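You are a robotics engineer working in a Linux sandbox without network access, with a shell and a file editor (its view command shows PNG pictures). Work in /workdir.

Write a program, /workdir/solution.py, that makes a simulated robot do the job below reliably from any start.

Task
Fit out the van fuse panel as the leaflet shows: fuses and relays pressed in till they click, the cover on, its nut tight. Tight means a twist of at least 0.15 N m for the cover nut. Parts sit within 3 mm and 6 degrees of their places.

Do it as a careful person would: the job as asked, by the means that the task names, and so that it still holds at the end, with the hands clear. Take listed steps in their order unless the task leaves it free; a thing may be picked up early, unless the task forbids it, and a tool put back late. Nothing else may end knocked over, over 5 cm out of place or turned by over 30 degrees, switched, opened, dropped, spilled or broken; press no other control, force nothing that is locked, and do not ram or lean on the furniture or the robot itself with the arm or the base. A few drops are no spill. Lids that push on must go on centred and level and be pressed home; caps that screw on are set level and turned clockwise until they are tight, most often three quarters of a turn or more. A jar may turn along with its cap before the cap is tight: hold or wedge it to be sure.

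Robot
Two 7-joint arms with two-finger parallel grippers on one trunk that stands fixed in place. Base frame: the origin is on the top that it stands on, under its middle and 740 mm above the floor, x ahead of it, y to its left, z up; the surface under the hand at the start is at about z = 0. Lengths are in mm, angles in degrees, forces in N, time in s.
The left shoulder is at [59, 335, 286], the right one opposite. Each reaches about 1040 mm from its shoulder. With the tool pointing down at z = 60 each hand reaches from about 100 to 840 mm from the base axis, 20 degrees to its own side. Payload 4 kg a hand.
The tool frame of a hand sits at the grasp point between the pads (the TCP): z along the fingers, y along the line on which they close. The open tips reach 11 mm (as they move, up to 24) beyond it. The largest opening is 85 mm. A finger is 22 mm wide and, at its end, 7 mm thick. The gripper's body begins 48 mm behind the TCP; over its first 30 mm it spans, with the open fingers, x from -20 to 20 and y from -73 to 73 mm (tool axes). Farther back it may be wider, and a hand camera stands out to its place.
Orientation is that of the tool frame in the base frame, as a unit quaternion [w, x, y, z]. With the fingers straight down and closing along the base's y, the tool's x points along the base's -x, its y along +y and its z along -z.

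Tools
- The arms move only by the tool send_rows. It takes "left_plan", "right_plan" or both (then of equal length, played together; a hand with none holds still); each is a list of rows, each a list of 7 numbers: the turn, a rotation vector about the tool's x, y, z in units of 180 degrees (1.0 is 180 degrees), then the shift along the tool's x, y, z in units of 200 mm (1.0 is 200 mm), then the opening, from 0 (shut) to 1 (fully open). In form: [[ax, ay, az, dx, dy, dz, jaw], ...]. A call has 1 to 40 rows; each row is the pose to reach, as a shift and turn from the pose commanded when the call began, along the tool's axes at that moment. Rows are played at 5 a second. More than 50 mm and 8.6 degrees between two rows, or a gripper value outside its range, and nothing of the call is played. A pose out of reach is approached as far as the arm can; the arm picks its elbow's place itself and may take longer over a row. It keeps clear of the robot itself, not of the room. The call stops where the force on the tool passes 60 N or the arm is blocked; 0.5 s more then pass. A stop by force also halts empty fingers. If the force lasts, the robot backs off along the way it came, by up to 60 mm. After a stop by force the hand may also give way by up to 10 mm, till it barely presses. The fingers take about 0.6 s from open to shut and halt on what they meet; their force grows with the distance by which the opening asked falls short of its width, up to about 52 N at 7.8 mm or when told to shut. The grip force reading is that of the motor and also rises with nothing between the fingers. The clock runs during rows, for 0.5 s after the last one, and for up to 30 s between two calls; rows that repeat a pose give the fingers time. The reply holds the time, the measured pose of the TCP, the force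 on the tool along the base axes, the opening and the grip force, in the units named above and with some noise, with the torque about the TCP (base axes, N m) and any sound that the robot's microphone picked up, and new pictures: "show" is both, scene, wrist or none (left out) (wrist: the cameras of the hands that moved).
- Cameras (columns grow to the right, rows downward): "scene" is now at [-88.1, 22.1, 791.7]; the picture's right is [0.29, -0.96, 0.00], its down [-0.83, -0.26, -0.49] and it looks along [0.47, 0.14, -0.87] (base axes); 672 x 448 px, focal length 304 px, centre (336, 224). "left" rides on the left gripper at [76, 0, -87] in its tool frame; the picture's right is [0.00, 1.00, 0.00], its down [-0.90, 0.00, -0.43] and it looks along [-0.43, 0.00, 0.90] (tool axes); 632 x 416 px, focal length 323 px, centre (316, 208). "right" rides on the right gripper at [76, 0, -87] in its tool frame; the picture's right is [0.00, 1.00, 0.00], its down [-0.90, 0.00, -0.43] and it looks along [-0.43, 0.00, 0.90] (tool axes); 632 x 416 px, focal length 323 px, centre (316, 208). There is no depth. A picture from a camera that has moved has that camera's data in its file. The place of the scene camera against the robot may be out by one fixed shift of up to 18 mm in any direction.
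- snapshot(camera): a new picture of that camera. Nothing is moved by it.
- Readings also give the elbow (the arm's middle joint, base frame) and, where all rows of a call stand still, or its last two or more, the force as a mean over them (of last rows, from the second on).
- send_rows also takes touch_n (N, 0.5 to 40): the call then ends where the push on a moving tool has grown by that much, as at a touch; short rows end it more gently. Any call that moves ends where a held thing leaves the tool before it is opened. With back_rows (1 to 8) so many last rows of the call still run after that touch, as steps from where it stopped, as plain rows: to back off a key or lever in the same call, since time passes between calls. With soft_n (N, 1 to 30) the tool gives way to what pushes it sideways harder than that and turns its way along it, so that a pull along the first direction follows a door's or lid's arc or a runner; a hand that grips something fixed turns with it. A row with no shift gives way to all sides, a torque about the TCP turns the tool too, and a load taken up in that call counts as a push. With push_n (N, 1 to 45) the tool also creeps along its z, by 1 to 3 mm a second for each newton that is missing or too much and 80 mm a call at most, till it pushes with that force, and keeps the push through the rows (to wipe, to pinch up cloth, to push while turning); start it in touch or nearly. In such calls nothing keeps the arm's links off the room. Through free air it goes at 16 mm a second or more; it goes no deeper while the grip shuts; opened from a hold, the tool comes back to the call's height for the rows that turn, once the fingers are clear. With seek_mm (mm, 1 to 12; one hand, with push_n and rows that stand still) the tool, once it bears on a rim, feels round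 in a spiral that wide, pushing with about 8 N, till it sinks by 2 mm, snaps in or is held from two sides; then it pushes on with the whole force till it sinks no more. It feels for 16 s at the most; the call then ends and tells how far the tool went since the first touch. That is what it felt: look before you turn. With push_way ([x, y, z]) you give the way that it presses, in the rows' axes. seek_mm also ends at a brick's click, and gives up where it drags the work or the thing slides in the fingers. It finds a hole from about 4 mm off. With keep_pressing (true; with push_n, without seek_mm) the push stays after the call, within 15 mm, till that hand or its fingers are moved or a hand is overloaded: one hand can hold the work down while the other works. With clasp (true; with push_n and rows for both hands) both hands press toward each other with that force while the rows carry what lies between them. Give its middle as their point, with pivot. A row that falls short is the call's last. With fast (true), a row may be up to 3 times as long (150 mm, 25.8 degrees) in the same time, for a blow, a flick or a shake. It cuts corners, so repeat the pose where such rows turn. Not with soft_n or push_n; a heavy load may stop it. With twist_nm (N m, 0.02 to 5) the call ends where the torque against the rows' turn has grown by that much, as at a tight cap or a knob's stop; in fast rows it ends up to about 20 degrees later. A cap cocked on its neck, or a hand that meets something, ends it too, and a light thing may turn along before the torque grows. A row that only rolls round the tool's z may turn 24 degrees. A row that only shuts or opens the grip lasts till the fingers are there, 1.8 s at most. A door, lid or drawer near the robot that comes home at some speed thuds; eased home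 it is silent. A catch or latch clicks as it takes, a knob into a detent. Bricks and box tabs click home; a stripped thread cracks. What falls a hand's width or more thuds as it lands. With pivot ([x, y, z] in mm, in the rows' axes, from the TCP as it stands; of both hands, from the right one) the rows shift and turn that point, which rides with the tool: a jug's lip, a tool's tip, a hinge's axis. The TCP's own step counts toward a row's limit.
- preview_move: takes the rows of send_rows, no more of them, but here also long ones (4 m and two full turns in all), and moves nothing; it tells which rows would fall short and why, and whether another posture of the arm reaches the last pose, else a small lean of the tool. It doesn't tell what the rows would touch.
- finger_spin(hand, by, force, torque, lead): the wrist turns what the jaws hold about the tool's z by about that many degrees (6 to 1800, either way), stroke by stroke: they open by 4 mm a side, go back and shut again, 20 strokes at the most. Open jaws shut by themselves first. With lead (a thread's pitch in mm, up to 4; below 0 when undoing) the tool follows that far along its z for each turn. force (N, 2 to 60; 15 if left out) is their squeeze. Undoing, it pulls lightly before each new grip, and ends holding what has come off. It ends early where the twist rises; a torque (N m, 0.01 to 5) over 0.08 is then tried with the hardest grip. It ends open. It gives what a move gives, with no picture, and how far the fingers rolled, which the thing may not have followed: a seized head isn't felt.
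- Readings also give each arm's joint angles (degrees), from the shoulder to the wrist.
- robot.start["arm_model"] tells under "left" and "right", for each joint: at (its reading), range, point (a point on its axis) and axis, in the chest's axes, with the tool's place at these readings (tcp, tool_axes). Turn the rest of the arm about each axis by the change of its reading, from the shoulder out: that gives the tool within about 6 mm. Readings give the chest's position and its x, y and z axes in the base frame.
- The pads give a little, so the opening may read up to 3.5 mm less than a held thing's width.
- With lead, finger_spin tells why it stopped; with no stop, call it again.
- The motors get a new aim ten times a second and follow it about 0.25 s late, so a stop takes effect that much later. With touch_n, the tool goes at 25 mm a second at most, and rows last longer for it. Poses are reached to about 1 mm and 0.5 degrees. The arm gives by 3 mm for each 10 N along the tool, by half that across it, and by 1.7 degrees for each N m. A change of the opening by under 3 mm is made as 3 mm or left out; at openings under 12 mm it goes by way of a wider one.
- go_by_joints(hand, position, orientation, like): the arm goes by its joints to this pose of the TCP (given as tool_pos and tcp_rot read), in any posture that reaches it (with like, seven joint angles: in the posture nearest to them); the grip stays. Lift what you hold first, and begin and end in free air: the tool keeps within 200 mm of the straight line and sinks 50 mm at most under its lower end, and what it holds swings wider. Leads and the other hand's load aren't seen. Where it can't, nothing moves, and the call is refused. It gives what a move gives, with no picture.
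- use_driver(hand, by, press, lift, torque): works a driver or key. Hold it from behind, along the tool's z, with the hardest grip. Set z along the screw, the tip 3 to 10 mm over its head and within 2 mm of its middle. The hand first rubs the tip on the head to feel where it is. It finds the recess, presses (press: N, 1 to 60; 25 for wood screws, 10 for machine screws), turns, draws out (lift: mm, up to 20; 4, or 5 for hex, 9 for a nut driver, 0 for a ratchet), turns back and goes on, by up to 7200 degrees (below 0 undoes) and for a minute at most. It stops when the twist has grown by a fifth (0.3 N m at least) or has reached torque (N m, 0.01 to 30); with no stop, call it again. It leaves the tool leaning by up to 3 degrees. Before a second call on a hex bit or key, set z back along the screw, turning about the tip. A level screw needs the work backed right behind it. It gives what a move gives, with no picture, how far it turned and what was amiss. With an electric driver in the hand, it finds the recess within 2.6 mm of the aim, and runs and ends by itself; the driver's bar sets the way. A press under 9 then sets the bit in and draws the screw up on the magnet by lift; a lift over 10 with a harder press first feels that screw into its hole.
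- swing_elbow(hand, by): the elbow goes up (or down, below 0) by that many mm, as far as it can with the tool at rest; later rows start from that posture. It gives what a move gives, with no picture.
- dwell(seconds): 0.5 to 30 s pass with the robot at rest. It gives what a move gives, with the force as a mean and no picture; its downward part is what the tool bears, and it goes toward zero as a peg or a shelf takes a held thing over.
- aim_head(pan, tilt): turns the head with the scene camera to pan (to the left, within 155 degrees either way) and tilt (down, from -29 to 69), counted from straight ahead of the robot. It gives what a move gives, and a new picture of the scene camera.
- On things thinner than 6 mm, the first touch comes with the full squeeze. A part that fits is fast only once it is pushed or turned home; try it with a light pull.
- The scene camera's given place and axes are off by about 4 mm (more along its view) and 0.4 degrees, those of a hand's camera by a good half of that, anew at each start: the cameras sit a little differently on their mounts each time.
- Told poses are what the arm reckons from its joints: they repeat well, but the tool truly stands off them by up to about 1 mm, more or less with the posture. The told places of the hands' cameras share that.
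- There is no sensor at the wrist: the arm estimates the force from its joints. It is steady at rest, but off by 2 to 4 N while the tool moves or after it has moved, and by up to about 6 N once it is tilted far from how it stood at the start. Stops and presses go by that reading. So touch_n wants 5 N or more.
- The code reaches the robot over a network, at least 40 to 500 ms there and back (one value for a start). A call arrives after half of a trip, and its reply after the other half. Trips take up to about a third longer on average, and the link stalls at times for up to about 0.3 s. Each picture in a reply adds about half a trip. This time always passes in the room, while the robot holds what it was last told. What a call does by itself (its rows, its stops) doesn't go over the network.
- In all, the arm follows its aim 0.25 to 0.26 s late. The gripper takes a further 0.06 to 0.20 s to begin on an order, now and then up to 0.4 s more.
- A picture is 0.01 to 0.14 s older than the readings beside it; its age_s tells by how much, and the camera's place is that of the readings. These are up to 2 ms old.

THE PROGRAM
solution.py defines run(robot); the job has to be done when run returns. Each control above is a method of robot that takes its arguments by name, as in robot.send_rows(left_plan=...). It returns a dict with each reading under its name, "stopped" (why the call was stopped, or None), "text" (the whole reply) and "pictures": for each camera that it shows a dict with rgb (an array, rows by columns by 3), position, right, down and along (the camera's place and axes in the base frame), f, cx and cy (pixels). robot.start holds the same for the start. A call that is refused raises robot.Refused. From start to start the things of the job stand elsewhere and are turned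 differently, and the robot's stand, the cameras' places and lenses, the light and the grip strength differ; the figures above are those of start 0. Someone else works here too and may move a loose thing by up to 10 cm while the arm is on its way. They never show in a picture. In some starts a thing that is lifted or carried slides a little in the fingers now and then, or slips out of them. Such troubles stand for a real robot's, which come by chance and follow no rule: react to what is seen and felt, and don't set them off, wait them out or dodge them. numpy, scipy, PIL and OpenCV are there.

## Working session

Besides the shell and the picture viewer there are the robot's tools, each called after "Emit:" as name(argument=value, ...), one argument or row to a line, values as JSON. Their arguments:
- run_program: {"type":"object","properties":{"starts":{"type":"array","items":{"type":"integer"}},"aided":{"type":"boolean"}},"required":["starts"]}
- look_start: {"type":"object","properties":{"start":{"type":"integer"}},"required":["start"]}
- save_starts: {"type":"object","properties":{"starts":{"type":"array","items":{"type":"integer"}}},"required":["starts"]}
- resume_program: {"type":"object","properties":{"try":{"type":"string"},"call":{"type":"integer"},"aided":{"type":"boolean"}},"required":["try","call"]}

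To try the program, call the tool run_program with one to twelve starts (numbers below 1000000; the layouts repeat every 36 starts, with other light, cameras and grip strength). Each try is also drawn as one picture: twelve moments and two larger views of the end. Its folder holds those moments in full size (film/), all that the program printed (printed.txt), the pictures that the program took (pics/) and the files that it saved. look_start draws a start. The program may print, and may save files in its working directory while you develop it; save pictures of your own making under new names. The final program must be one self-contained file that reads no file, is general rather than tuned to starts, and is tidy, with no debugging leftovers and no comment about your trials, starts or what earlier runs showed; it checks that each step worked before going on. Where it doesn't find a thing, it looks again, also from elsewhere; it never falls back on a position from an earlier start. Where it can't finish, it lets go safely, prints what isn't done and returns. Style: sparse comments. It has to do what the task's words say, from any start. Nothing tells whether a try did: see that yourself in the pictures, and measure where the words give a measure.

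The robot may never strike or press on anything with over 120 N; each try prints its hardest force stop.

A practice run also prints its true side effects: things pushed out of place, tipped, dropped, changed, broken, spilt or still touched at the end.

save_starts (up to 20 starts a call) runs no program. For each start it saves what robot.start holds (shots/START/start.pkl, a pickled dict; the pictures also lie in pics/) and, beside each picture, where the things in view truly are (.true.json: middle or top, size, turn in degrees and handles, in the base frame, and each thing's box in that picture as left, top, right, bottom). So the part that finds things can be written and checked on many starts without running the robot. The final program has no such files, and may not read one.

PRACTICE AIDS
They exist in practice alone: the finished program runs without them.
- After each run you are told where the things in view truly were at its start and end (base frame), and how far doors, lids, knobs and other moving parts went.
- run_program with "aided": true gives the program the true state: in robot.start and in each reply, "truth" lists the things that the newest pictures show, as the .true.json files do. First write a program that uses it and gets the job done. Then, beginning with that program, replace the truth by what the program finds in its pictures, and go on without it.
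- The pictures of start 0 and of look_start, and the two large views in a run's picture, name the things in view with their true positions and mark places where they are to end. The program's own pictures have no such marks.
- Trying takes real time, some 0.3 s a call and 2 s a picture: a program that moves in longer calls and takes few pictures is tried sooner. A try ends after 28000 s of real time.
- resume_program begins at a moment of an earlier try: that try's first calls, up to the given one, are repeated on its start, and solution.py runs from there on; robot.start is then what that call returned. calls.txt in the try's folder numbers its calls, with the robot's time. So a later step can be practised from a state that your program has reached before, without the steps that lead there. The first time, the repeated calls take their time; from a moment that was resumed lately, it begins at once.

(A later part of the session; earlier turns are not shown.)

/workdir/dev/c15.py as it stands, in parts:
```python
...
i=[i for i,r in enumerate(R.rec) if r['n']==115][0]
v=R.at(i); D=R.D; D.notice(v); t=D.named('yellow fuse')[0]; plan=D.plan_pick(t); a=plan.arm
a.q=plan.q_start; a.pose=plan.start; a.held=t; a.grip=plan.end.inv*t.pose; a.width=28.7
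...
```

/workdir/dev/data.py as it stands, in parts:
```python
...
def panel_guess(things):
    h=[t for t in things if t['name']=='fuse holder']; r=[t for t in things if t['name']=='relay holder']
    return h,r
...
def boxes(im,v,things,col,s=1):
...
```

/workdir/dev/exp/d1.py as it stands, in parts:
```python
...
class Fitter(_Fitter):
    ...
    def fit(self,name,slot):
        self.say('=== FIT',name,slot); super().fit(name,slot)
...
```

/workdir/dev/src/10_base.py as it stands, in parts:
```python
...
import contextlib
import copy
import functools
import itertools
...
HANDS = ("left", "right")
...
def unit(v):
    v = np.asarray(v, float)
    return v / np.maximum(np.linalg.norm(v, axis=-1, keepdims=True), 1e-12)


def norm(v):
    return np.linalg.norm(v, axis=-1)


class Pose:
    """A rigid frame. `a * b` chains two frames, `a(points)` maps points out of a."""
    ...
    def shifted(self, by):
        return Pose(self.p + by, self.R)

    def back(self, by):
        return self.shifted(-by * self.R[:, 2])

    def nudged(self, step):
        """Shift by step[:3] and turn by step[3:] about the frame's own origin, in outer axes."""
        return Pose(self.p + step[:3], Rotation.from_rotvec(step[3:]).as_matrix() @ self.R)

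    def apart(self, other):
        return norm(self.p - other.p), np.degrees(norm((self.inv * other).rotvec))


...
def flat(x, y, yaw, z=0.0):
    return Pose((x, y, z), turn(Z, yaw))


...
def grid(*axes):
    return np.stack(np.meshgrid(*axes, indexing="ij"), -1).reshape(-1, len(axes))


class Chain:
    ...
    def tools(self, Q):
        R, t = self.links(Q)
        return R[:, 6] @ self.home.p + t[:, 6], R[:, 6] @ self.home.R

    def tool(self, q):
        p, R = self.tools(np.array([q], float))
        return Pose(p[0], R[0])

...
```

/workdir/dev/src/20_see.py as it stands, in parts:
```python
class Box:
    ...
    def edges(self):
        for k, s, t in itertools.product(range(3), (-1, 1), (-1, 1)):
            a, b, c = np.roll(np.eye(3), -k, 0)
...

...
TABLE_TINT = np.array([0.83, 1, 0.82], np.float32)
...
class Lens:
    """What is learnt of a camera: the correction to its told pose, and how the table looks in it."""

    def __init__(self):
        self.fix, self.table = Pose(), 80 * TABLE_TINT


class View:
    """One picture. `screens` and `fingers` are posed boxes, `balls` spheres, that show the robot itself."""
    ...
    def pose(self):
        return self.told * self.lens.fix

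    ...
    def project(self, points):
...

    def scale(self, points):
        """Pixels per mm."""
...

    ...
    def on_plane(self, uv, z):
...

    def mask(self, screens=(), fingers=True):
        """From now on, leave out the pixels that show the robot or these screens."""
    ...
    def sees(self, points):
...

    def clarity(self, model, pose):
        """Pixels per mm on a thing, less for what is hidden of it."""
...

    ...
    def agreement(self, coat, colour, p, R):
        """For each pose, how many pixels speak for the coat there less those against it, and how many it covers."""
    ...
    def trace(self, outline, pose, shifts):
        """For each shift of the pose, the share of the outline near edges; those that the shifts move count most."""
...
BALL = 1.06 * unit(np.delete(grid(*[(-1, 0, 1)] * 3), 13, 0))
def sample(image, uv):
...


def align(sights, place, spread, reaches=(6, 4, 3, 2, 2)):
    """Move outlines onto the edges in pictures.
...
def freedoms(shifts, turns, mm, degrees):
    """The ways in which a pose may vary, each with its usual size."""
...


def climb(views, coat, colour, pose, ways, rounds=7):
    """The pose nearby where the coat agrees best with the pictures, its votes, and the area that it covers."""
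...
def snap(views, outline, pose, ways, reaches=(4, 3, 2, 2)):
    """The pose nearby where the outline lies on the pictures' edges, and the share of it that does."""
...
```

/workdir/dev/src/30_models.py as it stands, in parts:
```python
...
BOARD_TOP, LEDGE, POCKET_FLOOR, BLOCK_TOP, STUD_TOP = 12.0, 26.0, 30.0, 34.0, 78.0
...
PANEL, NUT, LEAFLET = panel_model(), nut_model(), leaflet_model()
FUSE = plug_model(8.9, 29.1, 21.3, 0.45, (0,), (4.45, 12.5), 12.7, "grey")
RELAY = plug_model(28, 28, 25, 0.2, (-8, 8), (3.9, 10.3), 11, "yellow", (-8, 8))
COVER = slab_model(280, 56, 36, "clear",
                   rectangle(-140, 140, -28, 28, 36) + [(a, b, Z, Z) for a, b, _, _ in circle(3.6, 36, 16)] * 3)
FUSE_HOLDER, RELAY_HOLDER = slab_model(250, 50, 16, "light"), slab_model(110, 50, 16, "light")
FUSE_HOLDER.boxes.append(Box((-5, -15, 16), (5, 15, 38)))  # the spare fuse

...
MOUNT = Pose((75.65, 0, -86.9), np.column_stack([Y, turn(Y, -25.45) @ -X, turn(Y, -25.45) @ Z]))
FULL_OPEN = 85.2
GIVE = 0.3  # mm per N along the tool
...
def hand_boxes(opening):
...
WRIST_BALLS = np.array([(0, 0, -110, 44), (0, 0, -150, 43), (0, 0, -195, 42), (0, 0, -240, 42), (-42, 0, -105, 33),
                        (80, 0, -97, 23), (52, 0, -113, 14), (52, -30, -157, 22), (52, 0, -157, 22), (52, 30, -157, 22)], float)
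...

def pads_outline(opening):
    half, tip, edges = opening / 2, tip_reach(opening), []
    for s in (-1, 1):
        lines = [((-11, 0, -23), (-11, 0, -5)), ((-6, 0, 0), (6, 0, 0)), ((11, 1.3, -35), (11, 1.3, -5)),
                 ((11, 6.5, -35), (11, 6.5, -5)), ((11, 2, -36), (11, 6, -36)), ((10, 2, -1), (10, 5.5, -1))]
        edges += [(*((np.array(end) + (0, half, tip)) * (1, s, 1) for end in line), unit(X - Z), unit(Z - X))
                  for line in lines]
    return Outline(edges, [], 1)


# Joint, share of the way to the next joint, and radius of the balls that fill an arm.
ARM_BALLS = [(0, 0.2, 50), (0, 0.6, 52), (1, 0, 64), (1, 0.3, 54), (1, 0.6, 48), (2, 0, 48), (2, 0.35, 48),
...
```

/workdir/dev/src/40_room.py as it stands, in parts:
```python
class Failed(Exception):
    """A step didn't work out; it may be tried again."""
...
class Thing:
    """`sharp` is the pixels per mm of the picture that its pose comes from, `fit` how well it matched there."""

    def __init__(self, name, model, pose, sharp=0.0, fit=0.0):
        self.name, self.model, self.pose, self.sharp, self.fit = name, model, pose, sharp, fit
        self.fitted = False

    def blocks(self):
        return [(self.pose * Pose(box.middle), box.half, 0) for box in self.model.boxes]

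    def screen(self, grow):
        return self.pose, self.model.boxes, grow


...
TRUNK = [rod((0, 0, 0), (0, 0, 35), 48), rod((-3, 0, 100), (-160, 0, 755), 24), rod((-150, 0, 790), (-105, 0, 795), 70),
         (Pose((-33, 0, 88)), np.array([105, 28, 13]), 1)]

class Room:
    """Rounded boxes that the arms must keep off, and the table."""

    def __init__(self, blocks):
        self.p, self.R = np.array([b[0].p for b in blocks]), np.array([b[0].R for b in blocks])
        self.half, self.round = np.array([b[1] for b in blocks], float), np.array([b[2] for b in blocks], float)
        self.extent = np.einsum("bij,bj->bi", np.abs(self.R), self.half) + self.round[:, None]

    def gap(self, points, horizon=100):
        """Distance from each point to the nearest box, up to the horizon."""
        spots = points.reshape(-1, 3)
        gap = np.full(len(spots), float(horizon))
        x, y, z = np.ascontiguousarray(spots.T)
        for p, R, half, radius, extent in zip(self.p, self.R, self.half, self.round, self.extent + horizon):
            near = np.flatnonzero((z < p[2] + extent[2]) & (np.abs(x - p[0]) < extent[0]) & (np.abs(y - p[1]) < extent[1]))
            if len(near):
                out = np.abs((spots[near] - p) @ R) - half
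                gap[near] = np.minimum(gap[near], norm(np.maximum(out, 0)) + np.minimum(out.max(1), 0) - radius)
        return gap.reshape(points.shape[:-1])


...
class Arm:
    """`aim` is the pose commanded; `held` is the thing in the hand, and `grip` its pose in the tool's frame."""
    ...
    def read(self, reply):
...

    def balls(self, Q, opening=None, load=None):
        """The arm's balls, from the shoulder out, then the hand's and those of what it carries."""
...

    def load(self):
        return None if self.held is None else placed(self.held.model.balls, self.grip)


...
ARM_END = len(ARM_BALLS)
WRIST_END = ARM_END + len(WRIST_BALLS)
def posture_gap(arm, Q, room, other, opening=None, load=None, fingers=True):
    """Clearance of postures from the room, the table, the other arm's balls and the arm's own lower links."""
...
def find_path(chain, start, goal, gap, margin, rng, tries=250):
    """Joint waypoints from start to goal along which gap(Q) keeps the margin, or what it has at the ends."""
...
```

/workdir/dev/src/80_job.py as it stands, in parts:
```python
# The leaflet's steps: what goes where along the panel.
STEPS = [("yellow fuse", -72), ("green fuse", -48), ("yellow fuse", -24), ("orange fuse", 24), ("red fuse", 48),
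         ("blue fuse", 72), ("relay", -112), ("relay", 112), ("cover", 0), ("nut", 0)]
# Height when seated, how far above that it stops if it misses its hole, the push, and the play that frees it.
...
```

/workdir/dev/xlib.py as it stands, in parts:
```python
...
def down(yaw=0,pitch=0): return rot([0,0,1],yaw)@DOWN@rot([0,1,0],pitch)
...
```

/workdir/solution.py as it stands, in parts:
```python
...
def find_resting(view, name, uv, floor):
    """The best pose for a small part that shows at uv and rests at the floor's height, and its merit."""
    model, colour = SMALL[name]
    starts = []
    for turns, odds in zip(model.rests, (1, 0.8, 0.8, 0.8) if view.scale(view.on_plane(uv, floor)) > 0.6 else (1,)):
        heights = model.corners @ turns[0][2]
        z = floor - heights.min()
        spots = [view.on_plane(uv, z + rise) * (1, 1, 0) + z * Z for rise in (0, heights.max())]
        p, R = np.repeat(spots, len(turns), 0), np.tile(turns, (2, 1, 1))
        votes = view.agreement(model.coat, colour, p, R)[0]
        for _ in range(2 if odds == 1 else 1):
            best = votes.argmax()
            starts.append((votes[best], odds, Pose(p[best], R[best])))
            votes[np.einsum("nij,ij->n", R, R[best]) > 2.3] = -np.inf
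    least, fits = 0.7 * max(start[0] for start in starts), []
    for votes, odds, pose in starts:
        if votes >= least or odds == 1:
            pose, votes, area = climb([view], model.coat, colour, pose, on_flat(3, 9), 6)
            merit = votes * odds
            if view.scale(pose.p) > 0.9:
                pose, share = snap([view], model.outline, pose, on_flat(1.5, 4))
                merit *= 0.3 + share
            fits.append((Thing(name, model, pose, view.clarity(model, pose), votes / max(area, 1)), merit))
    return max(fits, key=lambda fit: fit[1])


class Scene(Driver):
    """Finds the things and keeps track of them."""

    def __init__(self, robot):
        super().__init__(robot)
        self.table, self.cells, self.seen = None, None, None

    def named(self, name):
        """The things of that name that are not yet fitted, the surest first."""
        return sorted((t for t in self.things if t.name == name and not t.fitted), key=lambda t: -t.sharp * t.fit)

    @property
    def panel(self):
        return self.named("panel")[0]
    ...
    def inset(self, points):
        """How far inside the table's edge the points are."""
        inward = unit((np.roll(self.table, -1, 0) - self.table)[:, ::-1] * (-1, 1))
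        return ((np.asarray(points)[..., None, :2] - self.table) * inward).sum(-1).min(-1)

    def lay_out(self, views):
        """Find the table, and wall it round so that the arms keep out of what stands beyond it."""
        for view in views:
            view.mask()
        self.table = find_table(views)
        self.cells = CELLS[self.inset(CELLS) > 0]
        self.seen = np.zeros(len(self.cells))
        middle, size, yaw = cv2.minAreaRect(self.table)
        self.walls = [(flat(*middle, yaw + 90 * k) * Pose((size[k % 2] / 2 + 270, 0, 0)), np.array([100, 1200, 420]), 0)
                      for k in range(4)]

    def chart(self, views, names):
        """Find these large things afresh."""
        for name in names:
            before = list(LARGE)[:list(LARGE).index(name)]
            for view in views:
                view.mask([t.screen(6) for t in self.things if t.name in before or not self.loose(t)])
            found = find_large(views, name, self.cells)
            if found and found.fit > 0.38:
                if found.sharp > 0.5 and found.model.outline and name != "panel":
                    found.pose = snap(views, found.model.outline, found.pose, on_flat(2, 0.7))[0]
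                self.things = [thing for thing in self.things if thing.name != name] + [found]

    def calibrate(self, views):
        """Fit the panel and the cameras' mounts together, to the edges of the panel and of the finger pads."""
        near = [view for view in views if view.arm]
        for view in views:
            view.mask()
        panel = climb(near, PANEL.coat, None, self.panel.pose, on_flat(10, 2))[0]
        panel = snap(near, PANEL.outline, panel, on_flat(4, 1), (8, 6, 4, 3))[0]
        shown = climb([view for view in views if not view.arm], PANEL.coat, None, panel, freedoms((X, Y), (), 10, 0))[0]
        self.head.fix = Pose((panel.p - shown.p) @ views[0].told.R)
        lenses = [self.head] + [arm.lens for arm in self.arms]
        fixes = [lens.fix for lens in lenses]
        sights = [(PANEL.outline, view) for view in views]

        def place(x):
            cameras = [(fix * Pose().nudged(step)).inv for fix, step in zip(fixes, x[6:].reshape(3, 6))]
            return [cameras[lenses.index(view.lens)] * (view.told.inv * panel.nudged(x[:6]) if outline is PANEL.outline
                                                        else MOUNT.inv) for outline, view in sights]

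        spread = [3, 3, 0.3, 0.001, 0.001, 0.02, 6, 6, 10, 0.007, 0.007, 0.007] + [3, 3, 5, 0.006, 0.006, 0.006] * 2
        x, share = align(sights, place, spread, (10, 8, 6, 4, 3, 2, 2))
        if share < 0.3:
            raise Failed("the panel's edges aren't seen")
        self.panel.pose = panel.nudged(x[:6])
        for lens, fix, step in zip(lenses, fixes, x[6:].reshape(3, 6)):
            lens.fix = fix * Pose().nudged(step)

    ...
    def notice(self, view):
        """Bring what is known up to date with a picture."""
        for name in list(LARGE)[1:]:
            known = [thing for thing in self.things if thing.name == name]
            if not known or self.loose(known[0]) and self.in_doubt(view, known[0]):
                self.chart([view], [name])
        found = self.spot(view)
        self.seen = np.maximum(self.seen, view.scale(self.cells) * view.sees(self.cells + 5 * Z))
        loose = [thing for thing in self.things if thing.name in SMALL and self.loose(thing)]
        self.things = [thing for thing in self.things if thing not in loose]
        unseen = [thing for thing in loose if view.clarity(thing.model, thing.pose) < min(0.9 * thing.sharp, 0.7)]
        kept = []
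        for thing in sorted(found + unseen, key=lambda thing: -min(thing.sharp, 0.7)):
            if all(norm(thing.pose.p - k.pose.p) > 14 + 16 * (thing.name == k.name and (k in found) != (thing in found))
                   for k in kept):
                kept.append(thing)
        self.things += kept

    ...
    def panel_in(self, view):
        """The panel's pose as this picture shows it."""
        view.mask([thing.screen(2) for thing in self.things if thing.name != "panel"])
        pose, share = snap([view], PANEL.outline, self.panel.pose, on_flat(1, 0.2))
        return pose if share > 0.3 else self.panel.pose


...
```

```bash
cd /workdir/dev/src; cp -r /workdir/dev/src /workdir/dev/src_v1; python3 - <<'E'
import re
def sub(f,a,b,n=1):
    s=open(f).read(); assert s.count(a)>=1,(f,a); open(f,'w').write(s.replace(a,b,n))
sub('10_base.py','import copy\n','')
# lens: shift in base frame for the head
sub('20_see.py','''    """What is learnt of a camera: the correction to its told pose, and how the table looks in it."""

    def __init__(self):
        self.fix, self.table = Pose(), 80 * TABLE_TINT''','''    """What is learnt of a camera: the corrections to its told pose, and how the table looks in it."""

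    def __init__(self):
        self.shift, self.fix, self.table = np.zeros(3), Pose(), 80 * TABLE_TINT''')
sub('20_see.py','return self.told * self.lens.fix','return self.told.shifted(self.lens.shift) * self.lens.fix')
s=open('30_models.py').read()
a=s.index('def pads_outline'); b=s.index('# Joint, share of the way')
open('30_models.py','w').write(s[:a]+s[b:])
sub('30_models.py','''FUSE_HOLDER.boxes.append(Box((-5, -15, 16), (5, 15, 38)))  # the spare fuse''','''SPARE_FUSE, LABEL = Box((-5, -15, 16), (5, 15, 38)), Box((-135, -62, BOARD_TOP - 1), (135, -34, BOARD_TOP))
FUSE_HOLDER.boxes.append(SPARE_FUSE)''')
sub('40_room.py','''    """`sharp` is the pixels per mm of the picture that its pose comes from, `fit` how well it matched there."""

    def __init__(self, name, model, pose, sharp=0.0, fit=0.0):
        self.name, self.model, self.pose, self.sharp, self.fit = name, model, pose, sharp, fit
        self.fitted = False
''','''    """`sharp` is the pixels per mm of the picture that its pose comes from, `fit` how well it matched there.

    It is `sure` if the latest picture showed it well, and `studied` if it was measured from several sides.
    """

    def __init__(self, name, model, pose, sharp=0.0, fit=0.0):
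        self.name, self.model, self.pose, self.sharp, self.fit = name, model, pose, sharp, fit
        self.sure = self.studied = self.fitted = False
''')
sub('40_room.py','''    def load(self):
''','''    def blocks(self):
        return hand_blocks(self.pose, self.width)

    def load(self):
''')
sub('40_room.py','''class Room:
''','''def hand_blocks(pose, opening):
    return [(pose * Pose(box.middle), box.half, 0) for box in hand_boxes(opening)] \\
        + [(pose * Pose(ball[:3]), np.zeros(3), ball[3]) for ball in WRIST_BALLS]


class Room:
''')
E
cat > 50_drive.py <<'E'


class Driver:
    """The robot's calls, with a record of where the arms are, what stands round them and what was heard."""

    def __init__(self, robot):
        self.robot, self.rng = robot, np.random.default_rng(0)
        self.arms = [Arm(robot.start, name) for name in HANDS]
        self.head = Lens()
        self.things, self.walls, self.snapped = [], [], False

    def other(self, arm):
        return self.arms[1 - self.arms.index(arm)]

    @property
    def holder(self):
        return next((arm for arm in self.arms if arm.held), None)

    def room(self, without=None, extra=()):
        skipped = [without] + [arm.held for arm in self.arms]
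        blocks = [block for thing in self.things if thing not in skipped for block in thing.blocks()]
        return Room(TRUNK + [arm.foot for arm in self.arms] + self.walls + blocks + list(extra))

    def call(self, control, **arguments):
        try:
            reply = getattr(self.robot, control)(**arguments)
        except self.robot.Refused as refusal:
            raise Failed(f"{control} was refused: {refusal}") from None
        if "left_tool_pos" in reply:
            for arm in self.arms:
                arm.read(reply)
        self.snapped |= bool(re.search("heard:.*(snap|click)", reply["text"]))
        return reply

    def view(self, picture, arm=None):
        view, grow = View(picture, arm.lens if arm else self.head), 2 if arm else 12
        view.arm = arm
        posts = TRUNK[:2] + TRUNK[3:] + [a.foot for a in self.arms]
        view.screens = [(pose, [Box(-half, half)], radius) for pose, half, radius in posts]
        view.screens += [(a.pose, hand_boxes(a.width), 0 if arm and a.held else grow) for a in self.arms if a is not arm]
        view.balls = np.vstack([a.balls(a.q)[0, :ARM_END if a is arm else WRIST_END] for a in self.arms]) + (0, 0, 0, grow)
        if arm:
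            view.tool = Pose(arm.pose.p, view.told.R @ MOUNT.R.T)
            view.told = view.tool * MOUNT
            view.fingers = [(view.tool, hand_boxes(arm.width)[:10], 1)]
        view.mask()
        return view

    def look(self, arm=None):
        camera = arm.name if arm else "scene"
        return self.view(self.call("snapshot", camera=camera)["pictures"][camera], arm)

    def look_round(self, pan):
        return self.view(self.call("aim_head", pan=pan, tilt=60)["pictures"]["scene"])

    def move(self, arm, *poses, jaw=None, step=25, hold=1, **options):
        """Go straight through the poses; the jaw takes its new opening from the first row on."""
        if jaw is not None:
            arm.jaw = float(np.clip(jaw, 0, FULL_OPEN))
        origin, way = arm.aim, []
        poses = [origin, *(poses or [origin])]
        step = max(step, sum(a.apart(b)[0] for a, b in itertools.pairwise(poses)) / 25)
        for a, b in itertools.pairwise(poses):
            far, angle = a.apart(b)
            change = np.r_[b.p - a.p, Pose(R=b.R @ a.R.T).rotvec]
            count = int(max(1, np.ceil(far / step), np.ceil(angle / 6)))
            way += [a.nudged(change * k / count) for k in range(1, count + 1)]
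        local = [origin.inv * pose for pose in way + way[-1:] * hold]
        rows = [[*(pose.rotvec / np.pi).tolist(), *(pose.p / 200).tolist(), arm.jaw / FULL_OPEN] for pose in local]
        reply = self.call("send_rows", **{arm.name + "_plan": rows}, **options)
        far, angle = arm.pose.apart(way[-1])
        if reply["stopped"]:
            arm.aim = arm.pose
        elif "push_n" in options:
            arm.aim = arm.pose.back(GIVE * arm.force @ arm.pose.R[:, 2])
        else:
            arm.aim = arm.pose if (far > 1.8 or angle > 2) and norm(arm.force) < 6 else way[-1]
        return reply

    def push(self, arm, newtons, *poses, **options):
        """Press straight down."""
        self.move(arm, *poses, push_n=newtons, push_way=(-Z @ arm.aim.R).tolist(), **options)

    def swing(self, arm, q, target=None):
        """Go by the joints to a posture, in legs short enough to keep near the straight line."""
        legs = [q]
        while legs:
            leg = legs[-1]
            p = arm.chain.tools(np.linspace(arm.q, leg, 15))[0]
            line = p[-1] - p[0]
            stray = norm(p - p[0] - np.clip((p - p[0]) @ line / max(line @ line, 1), 0, 1)[:, None] * line).max()
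            pose = target if target is not None and len(legs) == 1 else arm.chain.tool(leg)
            x, y, z, w = Rotation.from_matrix(pose.R).as_quat().tolist()
            try:
                if stray > 120 or p[:, 2].min() < min(p[0, 2], p[-1, 2]) - 25:
                    raise Failed("the way is crooked")
                reply = self.call("go_by_joints", hand=arm.name, position=pose.p.tolist(), orientation=[w, x, y, z],
                                  like=leg.tolist())
            except Failed:
                if np.abs(leg - arm.q).max() < 10:
                    raise
                legs.append((arm.q + leg) / 2)
                continue
            arm.aim = pose
            if reply["stopped"] or arm.pose.apart(pose)[0] > 5 or np.abs(arm.q - legs.pop()).max() > 25:
                arm.aim = arm.pose
                raise Failed(f"the {arm.name} arm didn't get through: {reply['stopped']}")

    def route(self, arm, q, margin=20):
        room, load = self.room(), arm.load()
        other = self.other(arm)
        other = other.balls(other.q, load=other.load())[0]
        return find_path(arm.chain, arm.q, q, lambda Q: posture_gap(arm, Q, room, other, load=load), margin, self.rng)

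    def follow(self, arm, path, target=None):
        for waypoint in path[1:-1]:
            self.swing(arm, waypoint)
        self.swing(arm, path[-1], target)
E
cat > 60_scene.py <<'E'


SMALL = {"relay": (RELAY, "grey"), "red fuse": (FUSE, "red"), "orange fuse": (FUSE, "orange"), "blue fuse": (FUSE, "blue"),
         "green fuse": (FUSE, "green"), "yellow fuse": (FUSE, "yellow"), "nut": (NUT, "yellow")}
# Model, and the paint and height at which its middle shows.
LARGE = {"panel": (PANEL, "dark", BLOCK_TOP), "leaflet": (LEAFLET, "paper", 190), "fuse holder": (FUSE_HOLDER, "light", 16),
         "relay holder": (RELAY_HOLDER, "light", 16), "cover": (COVER, "clear", 36)}
CELL = 20
CELLS = grid(np.arange(-500, 1101, CELL), np.arange(-1100, 1101, CELL), [0.0])
CELL_ROWS = len(np.unique(CELLS[:, 0]))
QUARTER_TURNS = Rotation.create_group("O").as_matrix()


def on_flat(mm, degrees):
    return freedoms((X, Y), (Z,), mm, degrees)


def any_way(mm, degrees):
    return freedoms((X, Y, Z), (X, Y, Z), mm, degrees)


def find_table(views):
    """Points on the table top."""
    votes = sum(sample(view.paint("table", 1), view.project(CELLS)) * view.sees(CELLS) for view in views)
    patches, count = ndimage.label(ndimage.binary_opening(votes.reshape(CELL_ROWS, -1) > 0.5, np.ones((3, 3))))
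    large = np.flatnonzero(np.bincount(patches.ravel())[1:] > 40) + 1
    return CELLS[np.isin(patches.ravel(), large), :2]


def find_large(views, name, cells):
    model, paint, height = LARGE[name]
    spots = cells + height * Z
    shown = sum(sample(view.paint(paint, 1), view.project(spots)) * view.sees(spots) for view in views) > 0.1
    if not shown.any():
        return None
    seeds = cells[shown][::1 + shown.sum() // 160]
    if model is LEAFLET:
        coarse = cells[~(cells % (2 * CELL)).any(1)]
        seeds = coarse[norm(coarse[:, None] - seeds).min(1) < 150]
    turns = np.array(model.rests[0])
    p, R = np.repeat(seeds, len(turns), 0), np.tile(turns, (len(seeds), 1, 1))
    views = [view for view in views if view.sees(spots[shown]).any()]
    votes = sum(view.agreement(model.coat, None, p, R)[0] for view in views)
    fits = []
    for _ in range(4):
        best = votes.argmax()
        fits.append(climb(views, model.coat, None, Pose(p[best], R[best]), on_flat(25, 6)))
        votes[(norm(p - p[best]) < 60) & (R[:, :, 0] @ R[best, :, 0] > 0.7)] = -np.inf
    pose, votes, area = climb(views, model.coat, None, max(fits, key=lambda fit: fit[1])[0], on_flat(8, 2))
    shown = np.any([view.sees(pose(model.coat.points[model.coat.own])) for view in views], 0).mean()
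    thing = Thing(name, model, pose, max(view.clarity(model, pose) for view in views), (shown > 0.5) * votes / max(area, 1))
    if model not in (PANEL, LEAFLET):
        trim(views, thing)
    return thing


def trim(views, thing):
    """Put a slab onto its edges in the close pictures, first its sides and then its ends, if they show well."""
    outline, views = thing.model.outline, [view for view in views if view.clarity(thing.model, thing.pose) > 0.3]
    if views:
        pose = snap(views, outline, thing.pose, on_flat(2, 0.7))[0]
        shifts = np.outer(np.arange(-60, 60, 0.7), pose.R[:, 0])
        scores = np.mean([view.trace(outline, pose, shifts) for view in views], 0) - 0.002 * norm(shifts)
        pose, share = snap(views, outline, pose.shifted(shifts[scores.argmax()]), on_flat(1, 0.5))
        if share > 0.6:
            thing.pose, thing.sure = pose, True


def find_resting(view, name, uv):
    """The best pose for a small part that shows at uv and rests on the table, and its merit."""
    model, colour = SMALL[name]
    starts = []
    for turns, odds in zip(model.rests, (1, 0.8, 0.8, 0.8) if view.scale(view.on_plane(uv, 0)) > 0.6 else (1,)):
        heights = model.corners @ turns[0][2]
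        z = -heights.min()
        spots = [view.on_plane(uv, z + rise) * (1, 1, 0) + z * Z for rise in (0, heights.max())]
        p, R = np.repeat(spots, len(turns), 0), np.tile(turns, (2, 1, 1))
        votes = view.agreement(model.coat, colour, p, R)[0]
        for _ in range(2 if odds == 1 else 1):
            best = votes.argmax()
            starts.append((votes[best], odds, Pose(p[best], R[best])))
            votes[np.einsum("nij,ij->n", R, R[best]) > 2.3] = -np.inf
    least, fits = 0.7 * max(start[0] for start in starts), []
    for votes, odds, pose in starts:
        if votes >= least or odds == 1:
            pose, votes, area = climb([view], model.coat, colour, pose, on_flat(3, 9), 6)
            share = 0.6
            if view.scale(pose.p) > 0.7:
                pose, share = snap([view], model.outline, pose, on_flat(1.5, 4))
            thing = Thing(name, model, pose, view.clarity(model, pose), share * (votes > 0.3 * area))
            thing.sure = thing.sharp > 0.6 and share > 0.66
            fits.append((thing, votes * odds * (0.3 + share)))
    return max(fits, key=lambda fit: fit[1])


def find_lying(views, name, point):
    """The pose, however it is turned, in which a small part near the point explains the pictures best."""
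    model, colour = SMALL[name]
    spots = grid(*[np.arange(-40, 41, 4)] * 2, np.arange(4, 70, 4)) + point * (1, 1, 0)
    shown = np.mean([sample(view.paint(colour, 4 * view.scale(point)), view.project(spots)) for view in views], 0)
    seeds = spots[np.argsort(0.006 * norm(spots - point) - shown)[:60]]
    p, R = np.tile(seeds, (50, 1)), Rotation.random(3000, random_state=0).as_matrix()
    fits = []
    for _ in range(2):
        votes = sum(view.agreement(model.coat, colour, p, R)[0] for view in views)
        for _ in range(7):
            best = votes.argmax()
            pose, score, area = climb(views, model.coat, colour, Pose(p[best], R[best]), any_way(3, 9))
            pose, share = snap(views, model.outline, pose, any_way(1.5, 4))
            fits.append((score * (0.2 + share), pose, share * (score > 0.3 * area)))
            votes[np.einsum("nij,ij->n", R, R[best]) > 2.5] = -np.inf
        _, pose, share = max(fits, key=lambda fit: fit[0])
        p, R = np.tile(pose.p, (24, 1)), pose.R @ QUARTER_TURNS
    return Thing(name, model, pose, max(view.clarity(model, pose) for view in views), share)


def find_held(views, model, tool, grip):
    """The grip, slid and swung between the pads, that lays the outline best on the pictures' edges; and its score."""
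    across, closing, along = tool.R.T
    shifts = grid(*[np.arange(-10, 10.1, 0.5)] * 2) @ (across, along)
    fits = []
    for angle in range(-40, 41, 2):
        pose = (tool * grip).nudged(np.r_[0, 0, 0, np.radians(angle) * closing])
        scores = np.mean([view.trace(model.outline, pose, shifts) for view in views], 0)
        best = (scores - 0.008 * norm(shifts)).argmax()
        fits.append((scores[best] - 0.008 * norm(shifts[best]) - 0.004 * abs(angle), scores[best], pose.shifted(shifts[best])))
    _, score, pose = max(fits, key=lambda fit: fit[0])
    pose = snap(views, model.outline, pose, freedoms((across, along), (closing,), 0.5, 2), (2, 2))[0]
    return tool.inv * pose, score


def blobs(view, paint, height):
    """Where patches of a paint, of about a small part's size, show: in the picture and at that height."""
    _, _, stats, middles = cv2.connectedComponentsWithStats(np.uint8(view.paint(paint) > 0))
    points = view.on_plane(middles, height)
    areas = stats[:, 4] / view.scale(points) ** 2
    good = (areas > (200 if paint == "light" else 110)) & (areas < 2600) & (stats[:, 4] > 9)
    return list(zip(middles[good], points[good]))


class Scene(Driver):
    """Finds the things and keeps track of them.

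    `seen` is how sharply each cell of the table has been seen. `guesses` are names and places where a part may lie
    oddly, `refuted` those where a close look showed none.
    """

    def __init__(self, robot):
        super().__init__(robot)
        self.table = np.vstack([arm.foot[0].p[:2] + 70 * BALL[:, :2] for arm in self.arms])
        self.cells, self.seen, self.guesses, self.refuted = None, None, [], []

    def named(self, name):
        """The things of that name that are not yet fitted, the surest first."""
        return sorted((t for t in self.things if t.name == name and not t.fitted), key=lambda t: -t.sharp * t.fit)

    @property
    def panel(self):
        return self.named("panel")[0]

    def loose(self, thing):
        return not thing.fitted and all(arm.held is not thing for arm in self.arms)

    def screens(self, names, grow):
        """What hides the table: the things of these names, and all that are held or fitted."""
        return [thing.screen(grow) for thing in self.things if thing.name in names or not self.loose(thing)]

    def plausible(self, name, point):
        return self.inset(point) > 0 and all(n != name or norm((p - point)[:2]) > 25 for n, p in self.refuted)

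    def inset(self, points):
        """How far inside the table's edge the points are."""
        inward = unit((np.roll(self.table, -1, 0) - self.table)[:, ::-1] * (-1, 1))
        return ((np.asarray(points)[..., None, :2] - self.table) * inward).sum(-1).min(-1)

    def lay_out(self, views):
        """Find the table, and wall it round so that the arms keep out of what stands beyond it."""
        for view in views:
            view.mask()
        self.table = cv2.convexHull(np.vstack([self.table, find_table(views)]).astype(np.float32))[:, 0]
        self.cells = CELLS[self.inset(CELLS) > 0]
        self.seen = np.zeros(len(self.cells))
        middle, size, yaw = cv2.minAreaRect(self.table)
        self.walls = [(flat(*middle, yaw + 90 * k) * Pose((size[k % 2] / 2 + 270, 0, 0)), np.array([100, 1200, 420]), 0)
                      for k in range(4)]

    def chart(self, views, names, least=0.38):
        """Find these large things afresh."""
        for name in names:
            for view in views:
                view.mask(self.screens(list(LARGE)[:list(LARGE).index(name)], 6))
            found = find_large(views, name, self.cells)
            if found and found.fit > least and (found.sure or least < 0.5 or not self.named(name)):
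                self.things = [thing for thing in self.things if thing.name != name] + [found]

    def calibrate(self, views):
        """Fit the panel and the cameras' mounts together to the panel's edges."""
        near, far = [view for view in views if view.arm], [view for view in views if not view.arm]
        for view in views:
            view.mask()
        panel = climb(near, PANEL.coat, None, self.panel.pose, on_flat(10, 2))[0]
        panel = snap(near, PANEL.outline, panel, on_flat(4, 1), (8, 6, 4, 3))[0]
        self.head.shift += panel.p - climb(far, PANEL.coat, None, panel, freedoms((X, Y), (), 10, 0))[0].p
        lenses = [self.head] + [arm.lens for arm in self.arms]

        def place(x):
            steps = dict(zip(lenses, x[6:].reshape(3, 6)))
            return [(view.pose * Pose().nudged(steps[view.lens])).inv * panel.nudged(x[:6]) for view in views]

        spread = [3, 3, 0.3, 0.001, 0.001, 0.02, 6, 6, 10, 0.007, 0.007, 0.007] + [3, 3, 5, 0.006, 0.006, 0.006] * 2
        x, share = align([(PANEL.outline, view) for view in views], place, spread, (10, 8, 6, 4, 3, 2, 2))
        if share < 0.3:
            raise Failed("the panel's edges aren't seen")
        self.panel.pose = panel.nudged(x[:6])
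        for lens, step in zip(lenses, x[6:].reshape(3, 6)):
            lens.fix = lens.fix * Pose().nudged(step)

    def notice(self, view):
        """Bring what is known up to date with a picture."""
        for thing in self.things:
            thing.sure = False
        self.notice_large(view)
        loose = [thing for thing in self.things if thing.name in SMALL and self.loose(thing)]
        self.things = [thing for thing in self.things if thing not in loose]
        view.mask(self.screens(LARGE, 3))
        shown = view.sees(self.cells + 5 * Z)
        known = [thing for thing in loose if not self.gone(view, thing)]
        found = self.spot(view, self.screens(LARGE, 3) + [thing.screen(3) for thing in known if thing.studied])
        kept = []
        for thing in sorted(found + known, key=lambda thing: -min(thing.sharp, 0.7) - thing.studied):
            if all(norm(thing.pose.p - k.pose.p) > 14 + 16 * (thing.name == k.name and (k in found) != (thing in found))
                   for k in kept):
                kept.append(thing)
        self.guess(view, kept)
        shown |= view.sees(self.cells + 20 * Z) & (self.room().gap(self.cells + 6 * Z) < 0)
        self.seen = np.maximum(self.seen, view.scale(self.cells) * shown)
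        self.things += kept

    def notice_large(self, view):
        self.chart([view], [name for name in list(LARGE)[1:4] if not self.named(name)], 0.55)
        view.mask(self.screens(("panel", "leaflet"), 3))
        for holder in self.named("fuse holder") + self.named("relay holder"):
            trim([view], holder)
        if all(self.loose(thing) for thing in self.things if thing.name == "cover"):
            view.mask(self.screens(list(LARGE)[:4], 3))
            for cover in self.named("cover"):
                top = cover.pose(COVER.coat.points[COVER.coat.own & (COVER.coat.normals[:, 2] > 0)])
                if view.scale(cover.pose.p) > 0.6 and (sample(view.paint("bare"), view.project(top)) > 0).mean() > 0.6:
                    self.things.remove(cover)
            self.chart([view], ["cover"], 0.65)

    @staticmethod
    def gone(view, thing):
        votes, area = view.agreement(thing.model.coat, SMALL[thing.name][1], thing.pose.p[None], thing.pose.R[None])
        return view.clarity(thing.model, thing.pose) >= min(0.9 * thing.sharp, 0.7) and votes < 0.1 * area

    def spot(self, view, screens):
        """The small parts that a picture shows on the table."""
        found = []
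        view.mask(screens)
        for paint in ("light", "red", "orange", "blue", "green", "yellow"):
            names = [name for name, (_, colour) in SMALL.items() if colour == paint.replace("light", "grey")]
            for _ in range(2):
                things = [max((find_resting(view, name, uv) for name in names), key=lambda fit: fit[1])[0]
                          for uv, point in blobs(view, paint, 10) if self.inset(point) > 0]
                things = [t for t in things if t.fit and t.sharp > 0.08 and (t.sure or self.plausible(t.name, t.pose.p))]
                if not things:
                    break
                found += things
                view.mask(screens + [thing.screen(1.5) for thing in found])
        return found

    def guess(self, view, known):
        """Note the patches of colour that nothing known accounts for."""
        screens = self.screens(("leaflet",), 4) + [thing.screen(4) for thing in known]
        screens += [(holder.pose, [SPARE_FUSE], 8) for holder in self.named("fuse holder")]
        view.mask(screens + [(self.panel.pose, [LABEL], 4)] + self.screens(list(LARGE)[2:], 4))
        self.guesses += [("relay", point) for _, point in blobs(view, "light", 25)]
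        view.mask(screens)
        self.guesses += [(name, point) for name, (model, colour) in SMALL.items()
                         for _, point in blobs(view, "yellow" if model is RELAY else colour, 20)]

    def panel_in(self, view):
        """The panel's pose as this picture shows it."""
        view.mask([thing.screen(2) for thing in self.things if thing.name != "panel"])
        pose, share = snap([view], PANEL.outline, self.panel.pose, on_flat(1, 0.2))
        return pose if share > 0.3 else self.panel.pose
E
```

```text
(no output)
```

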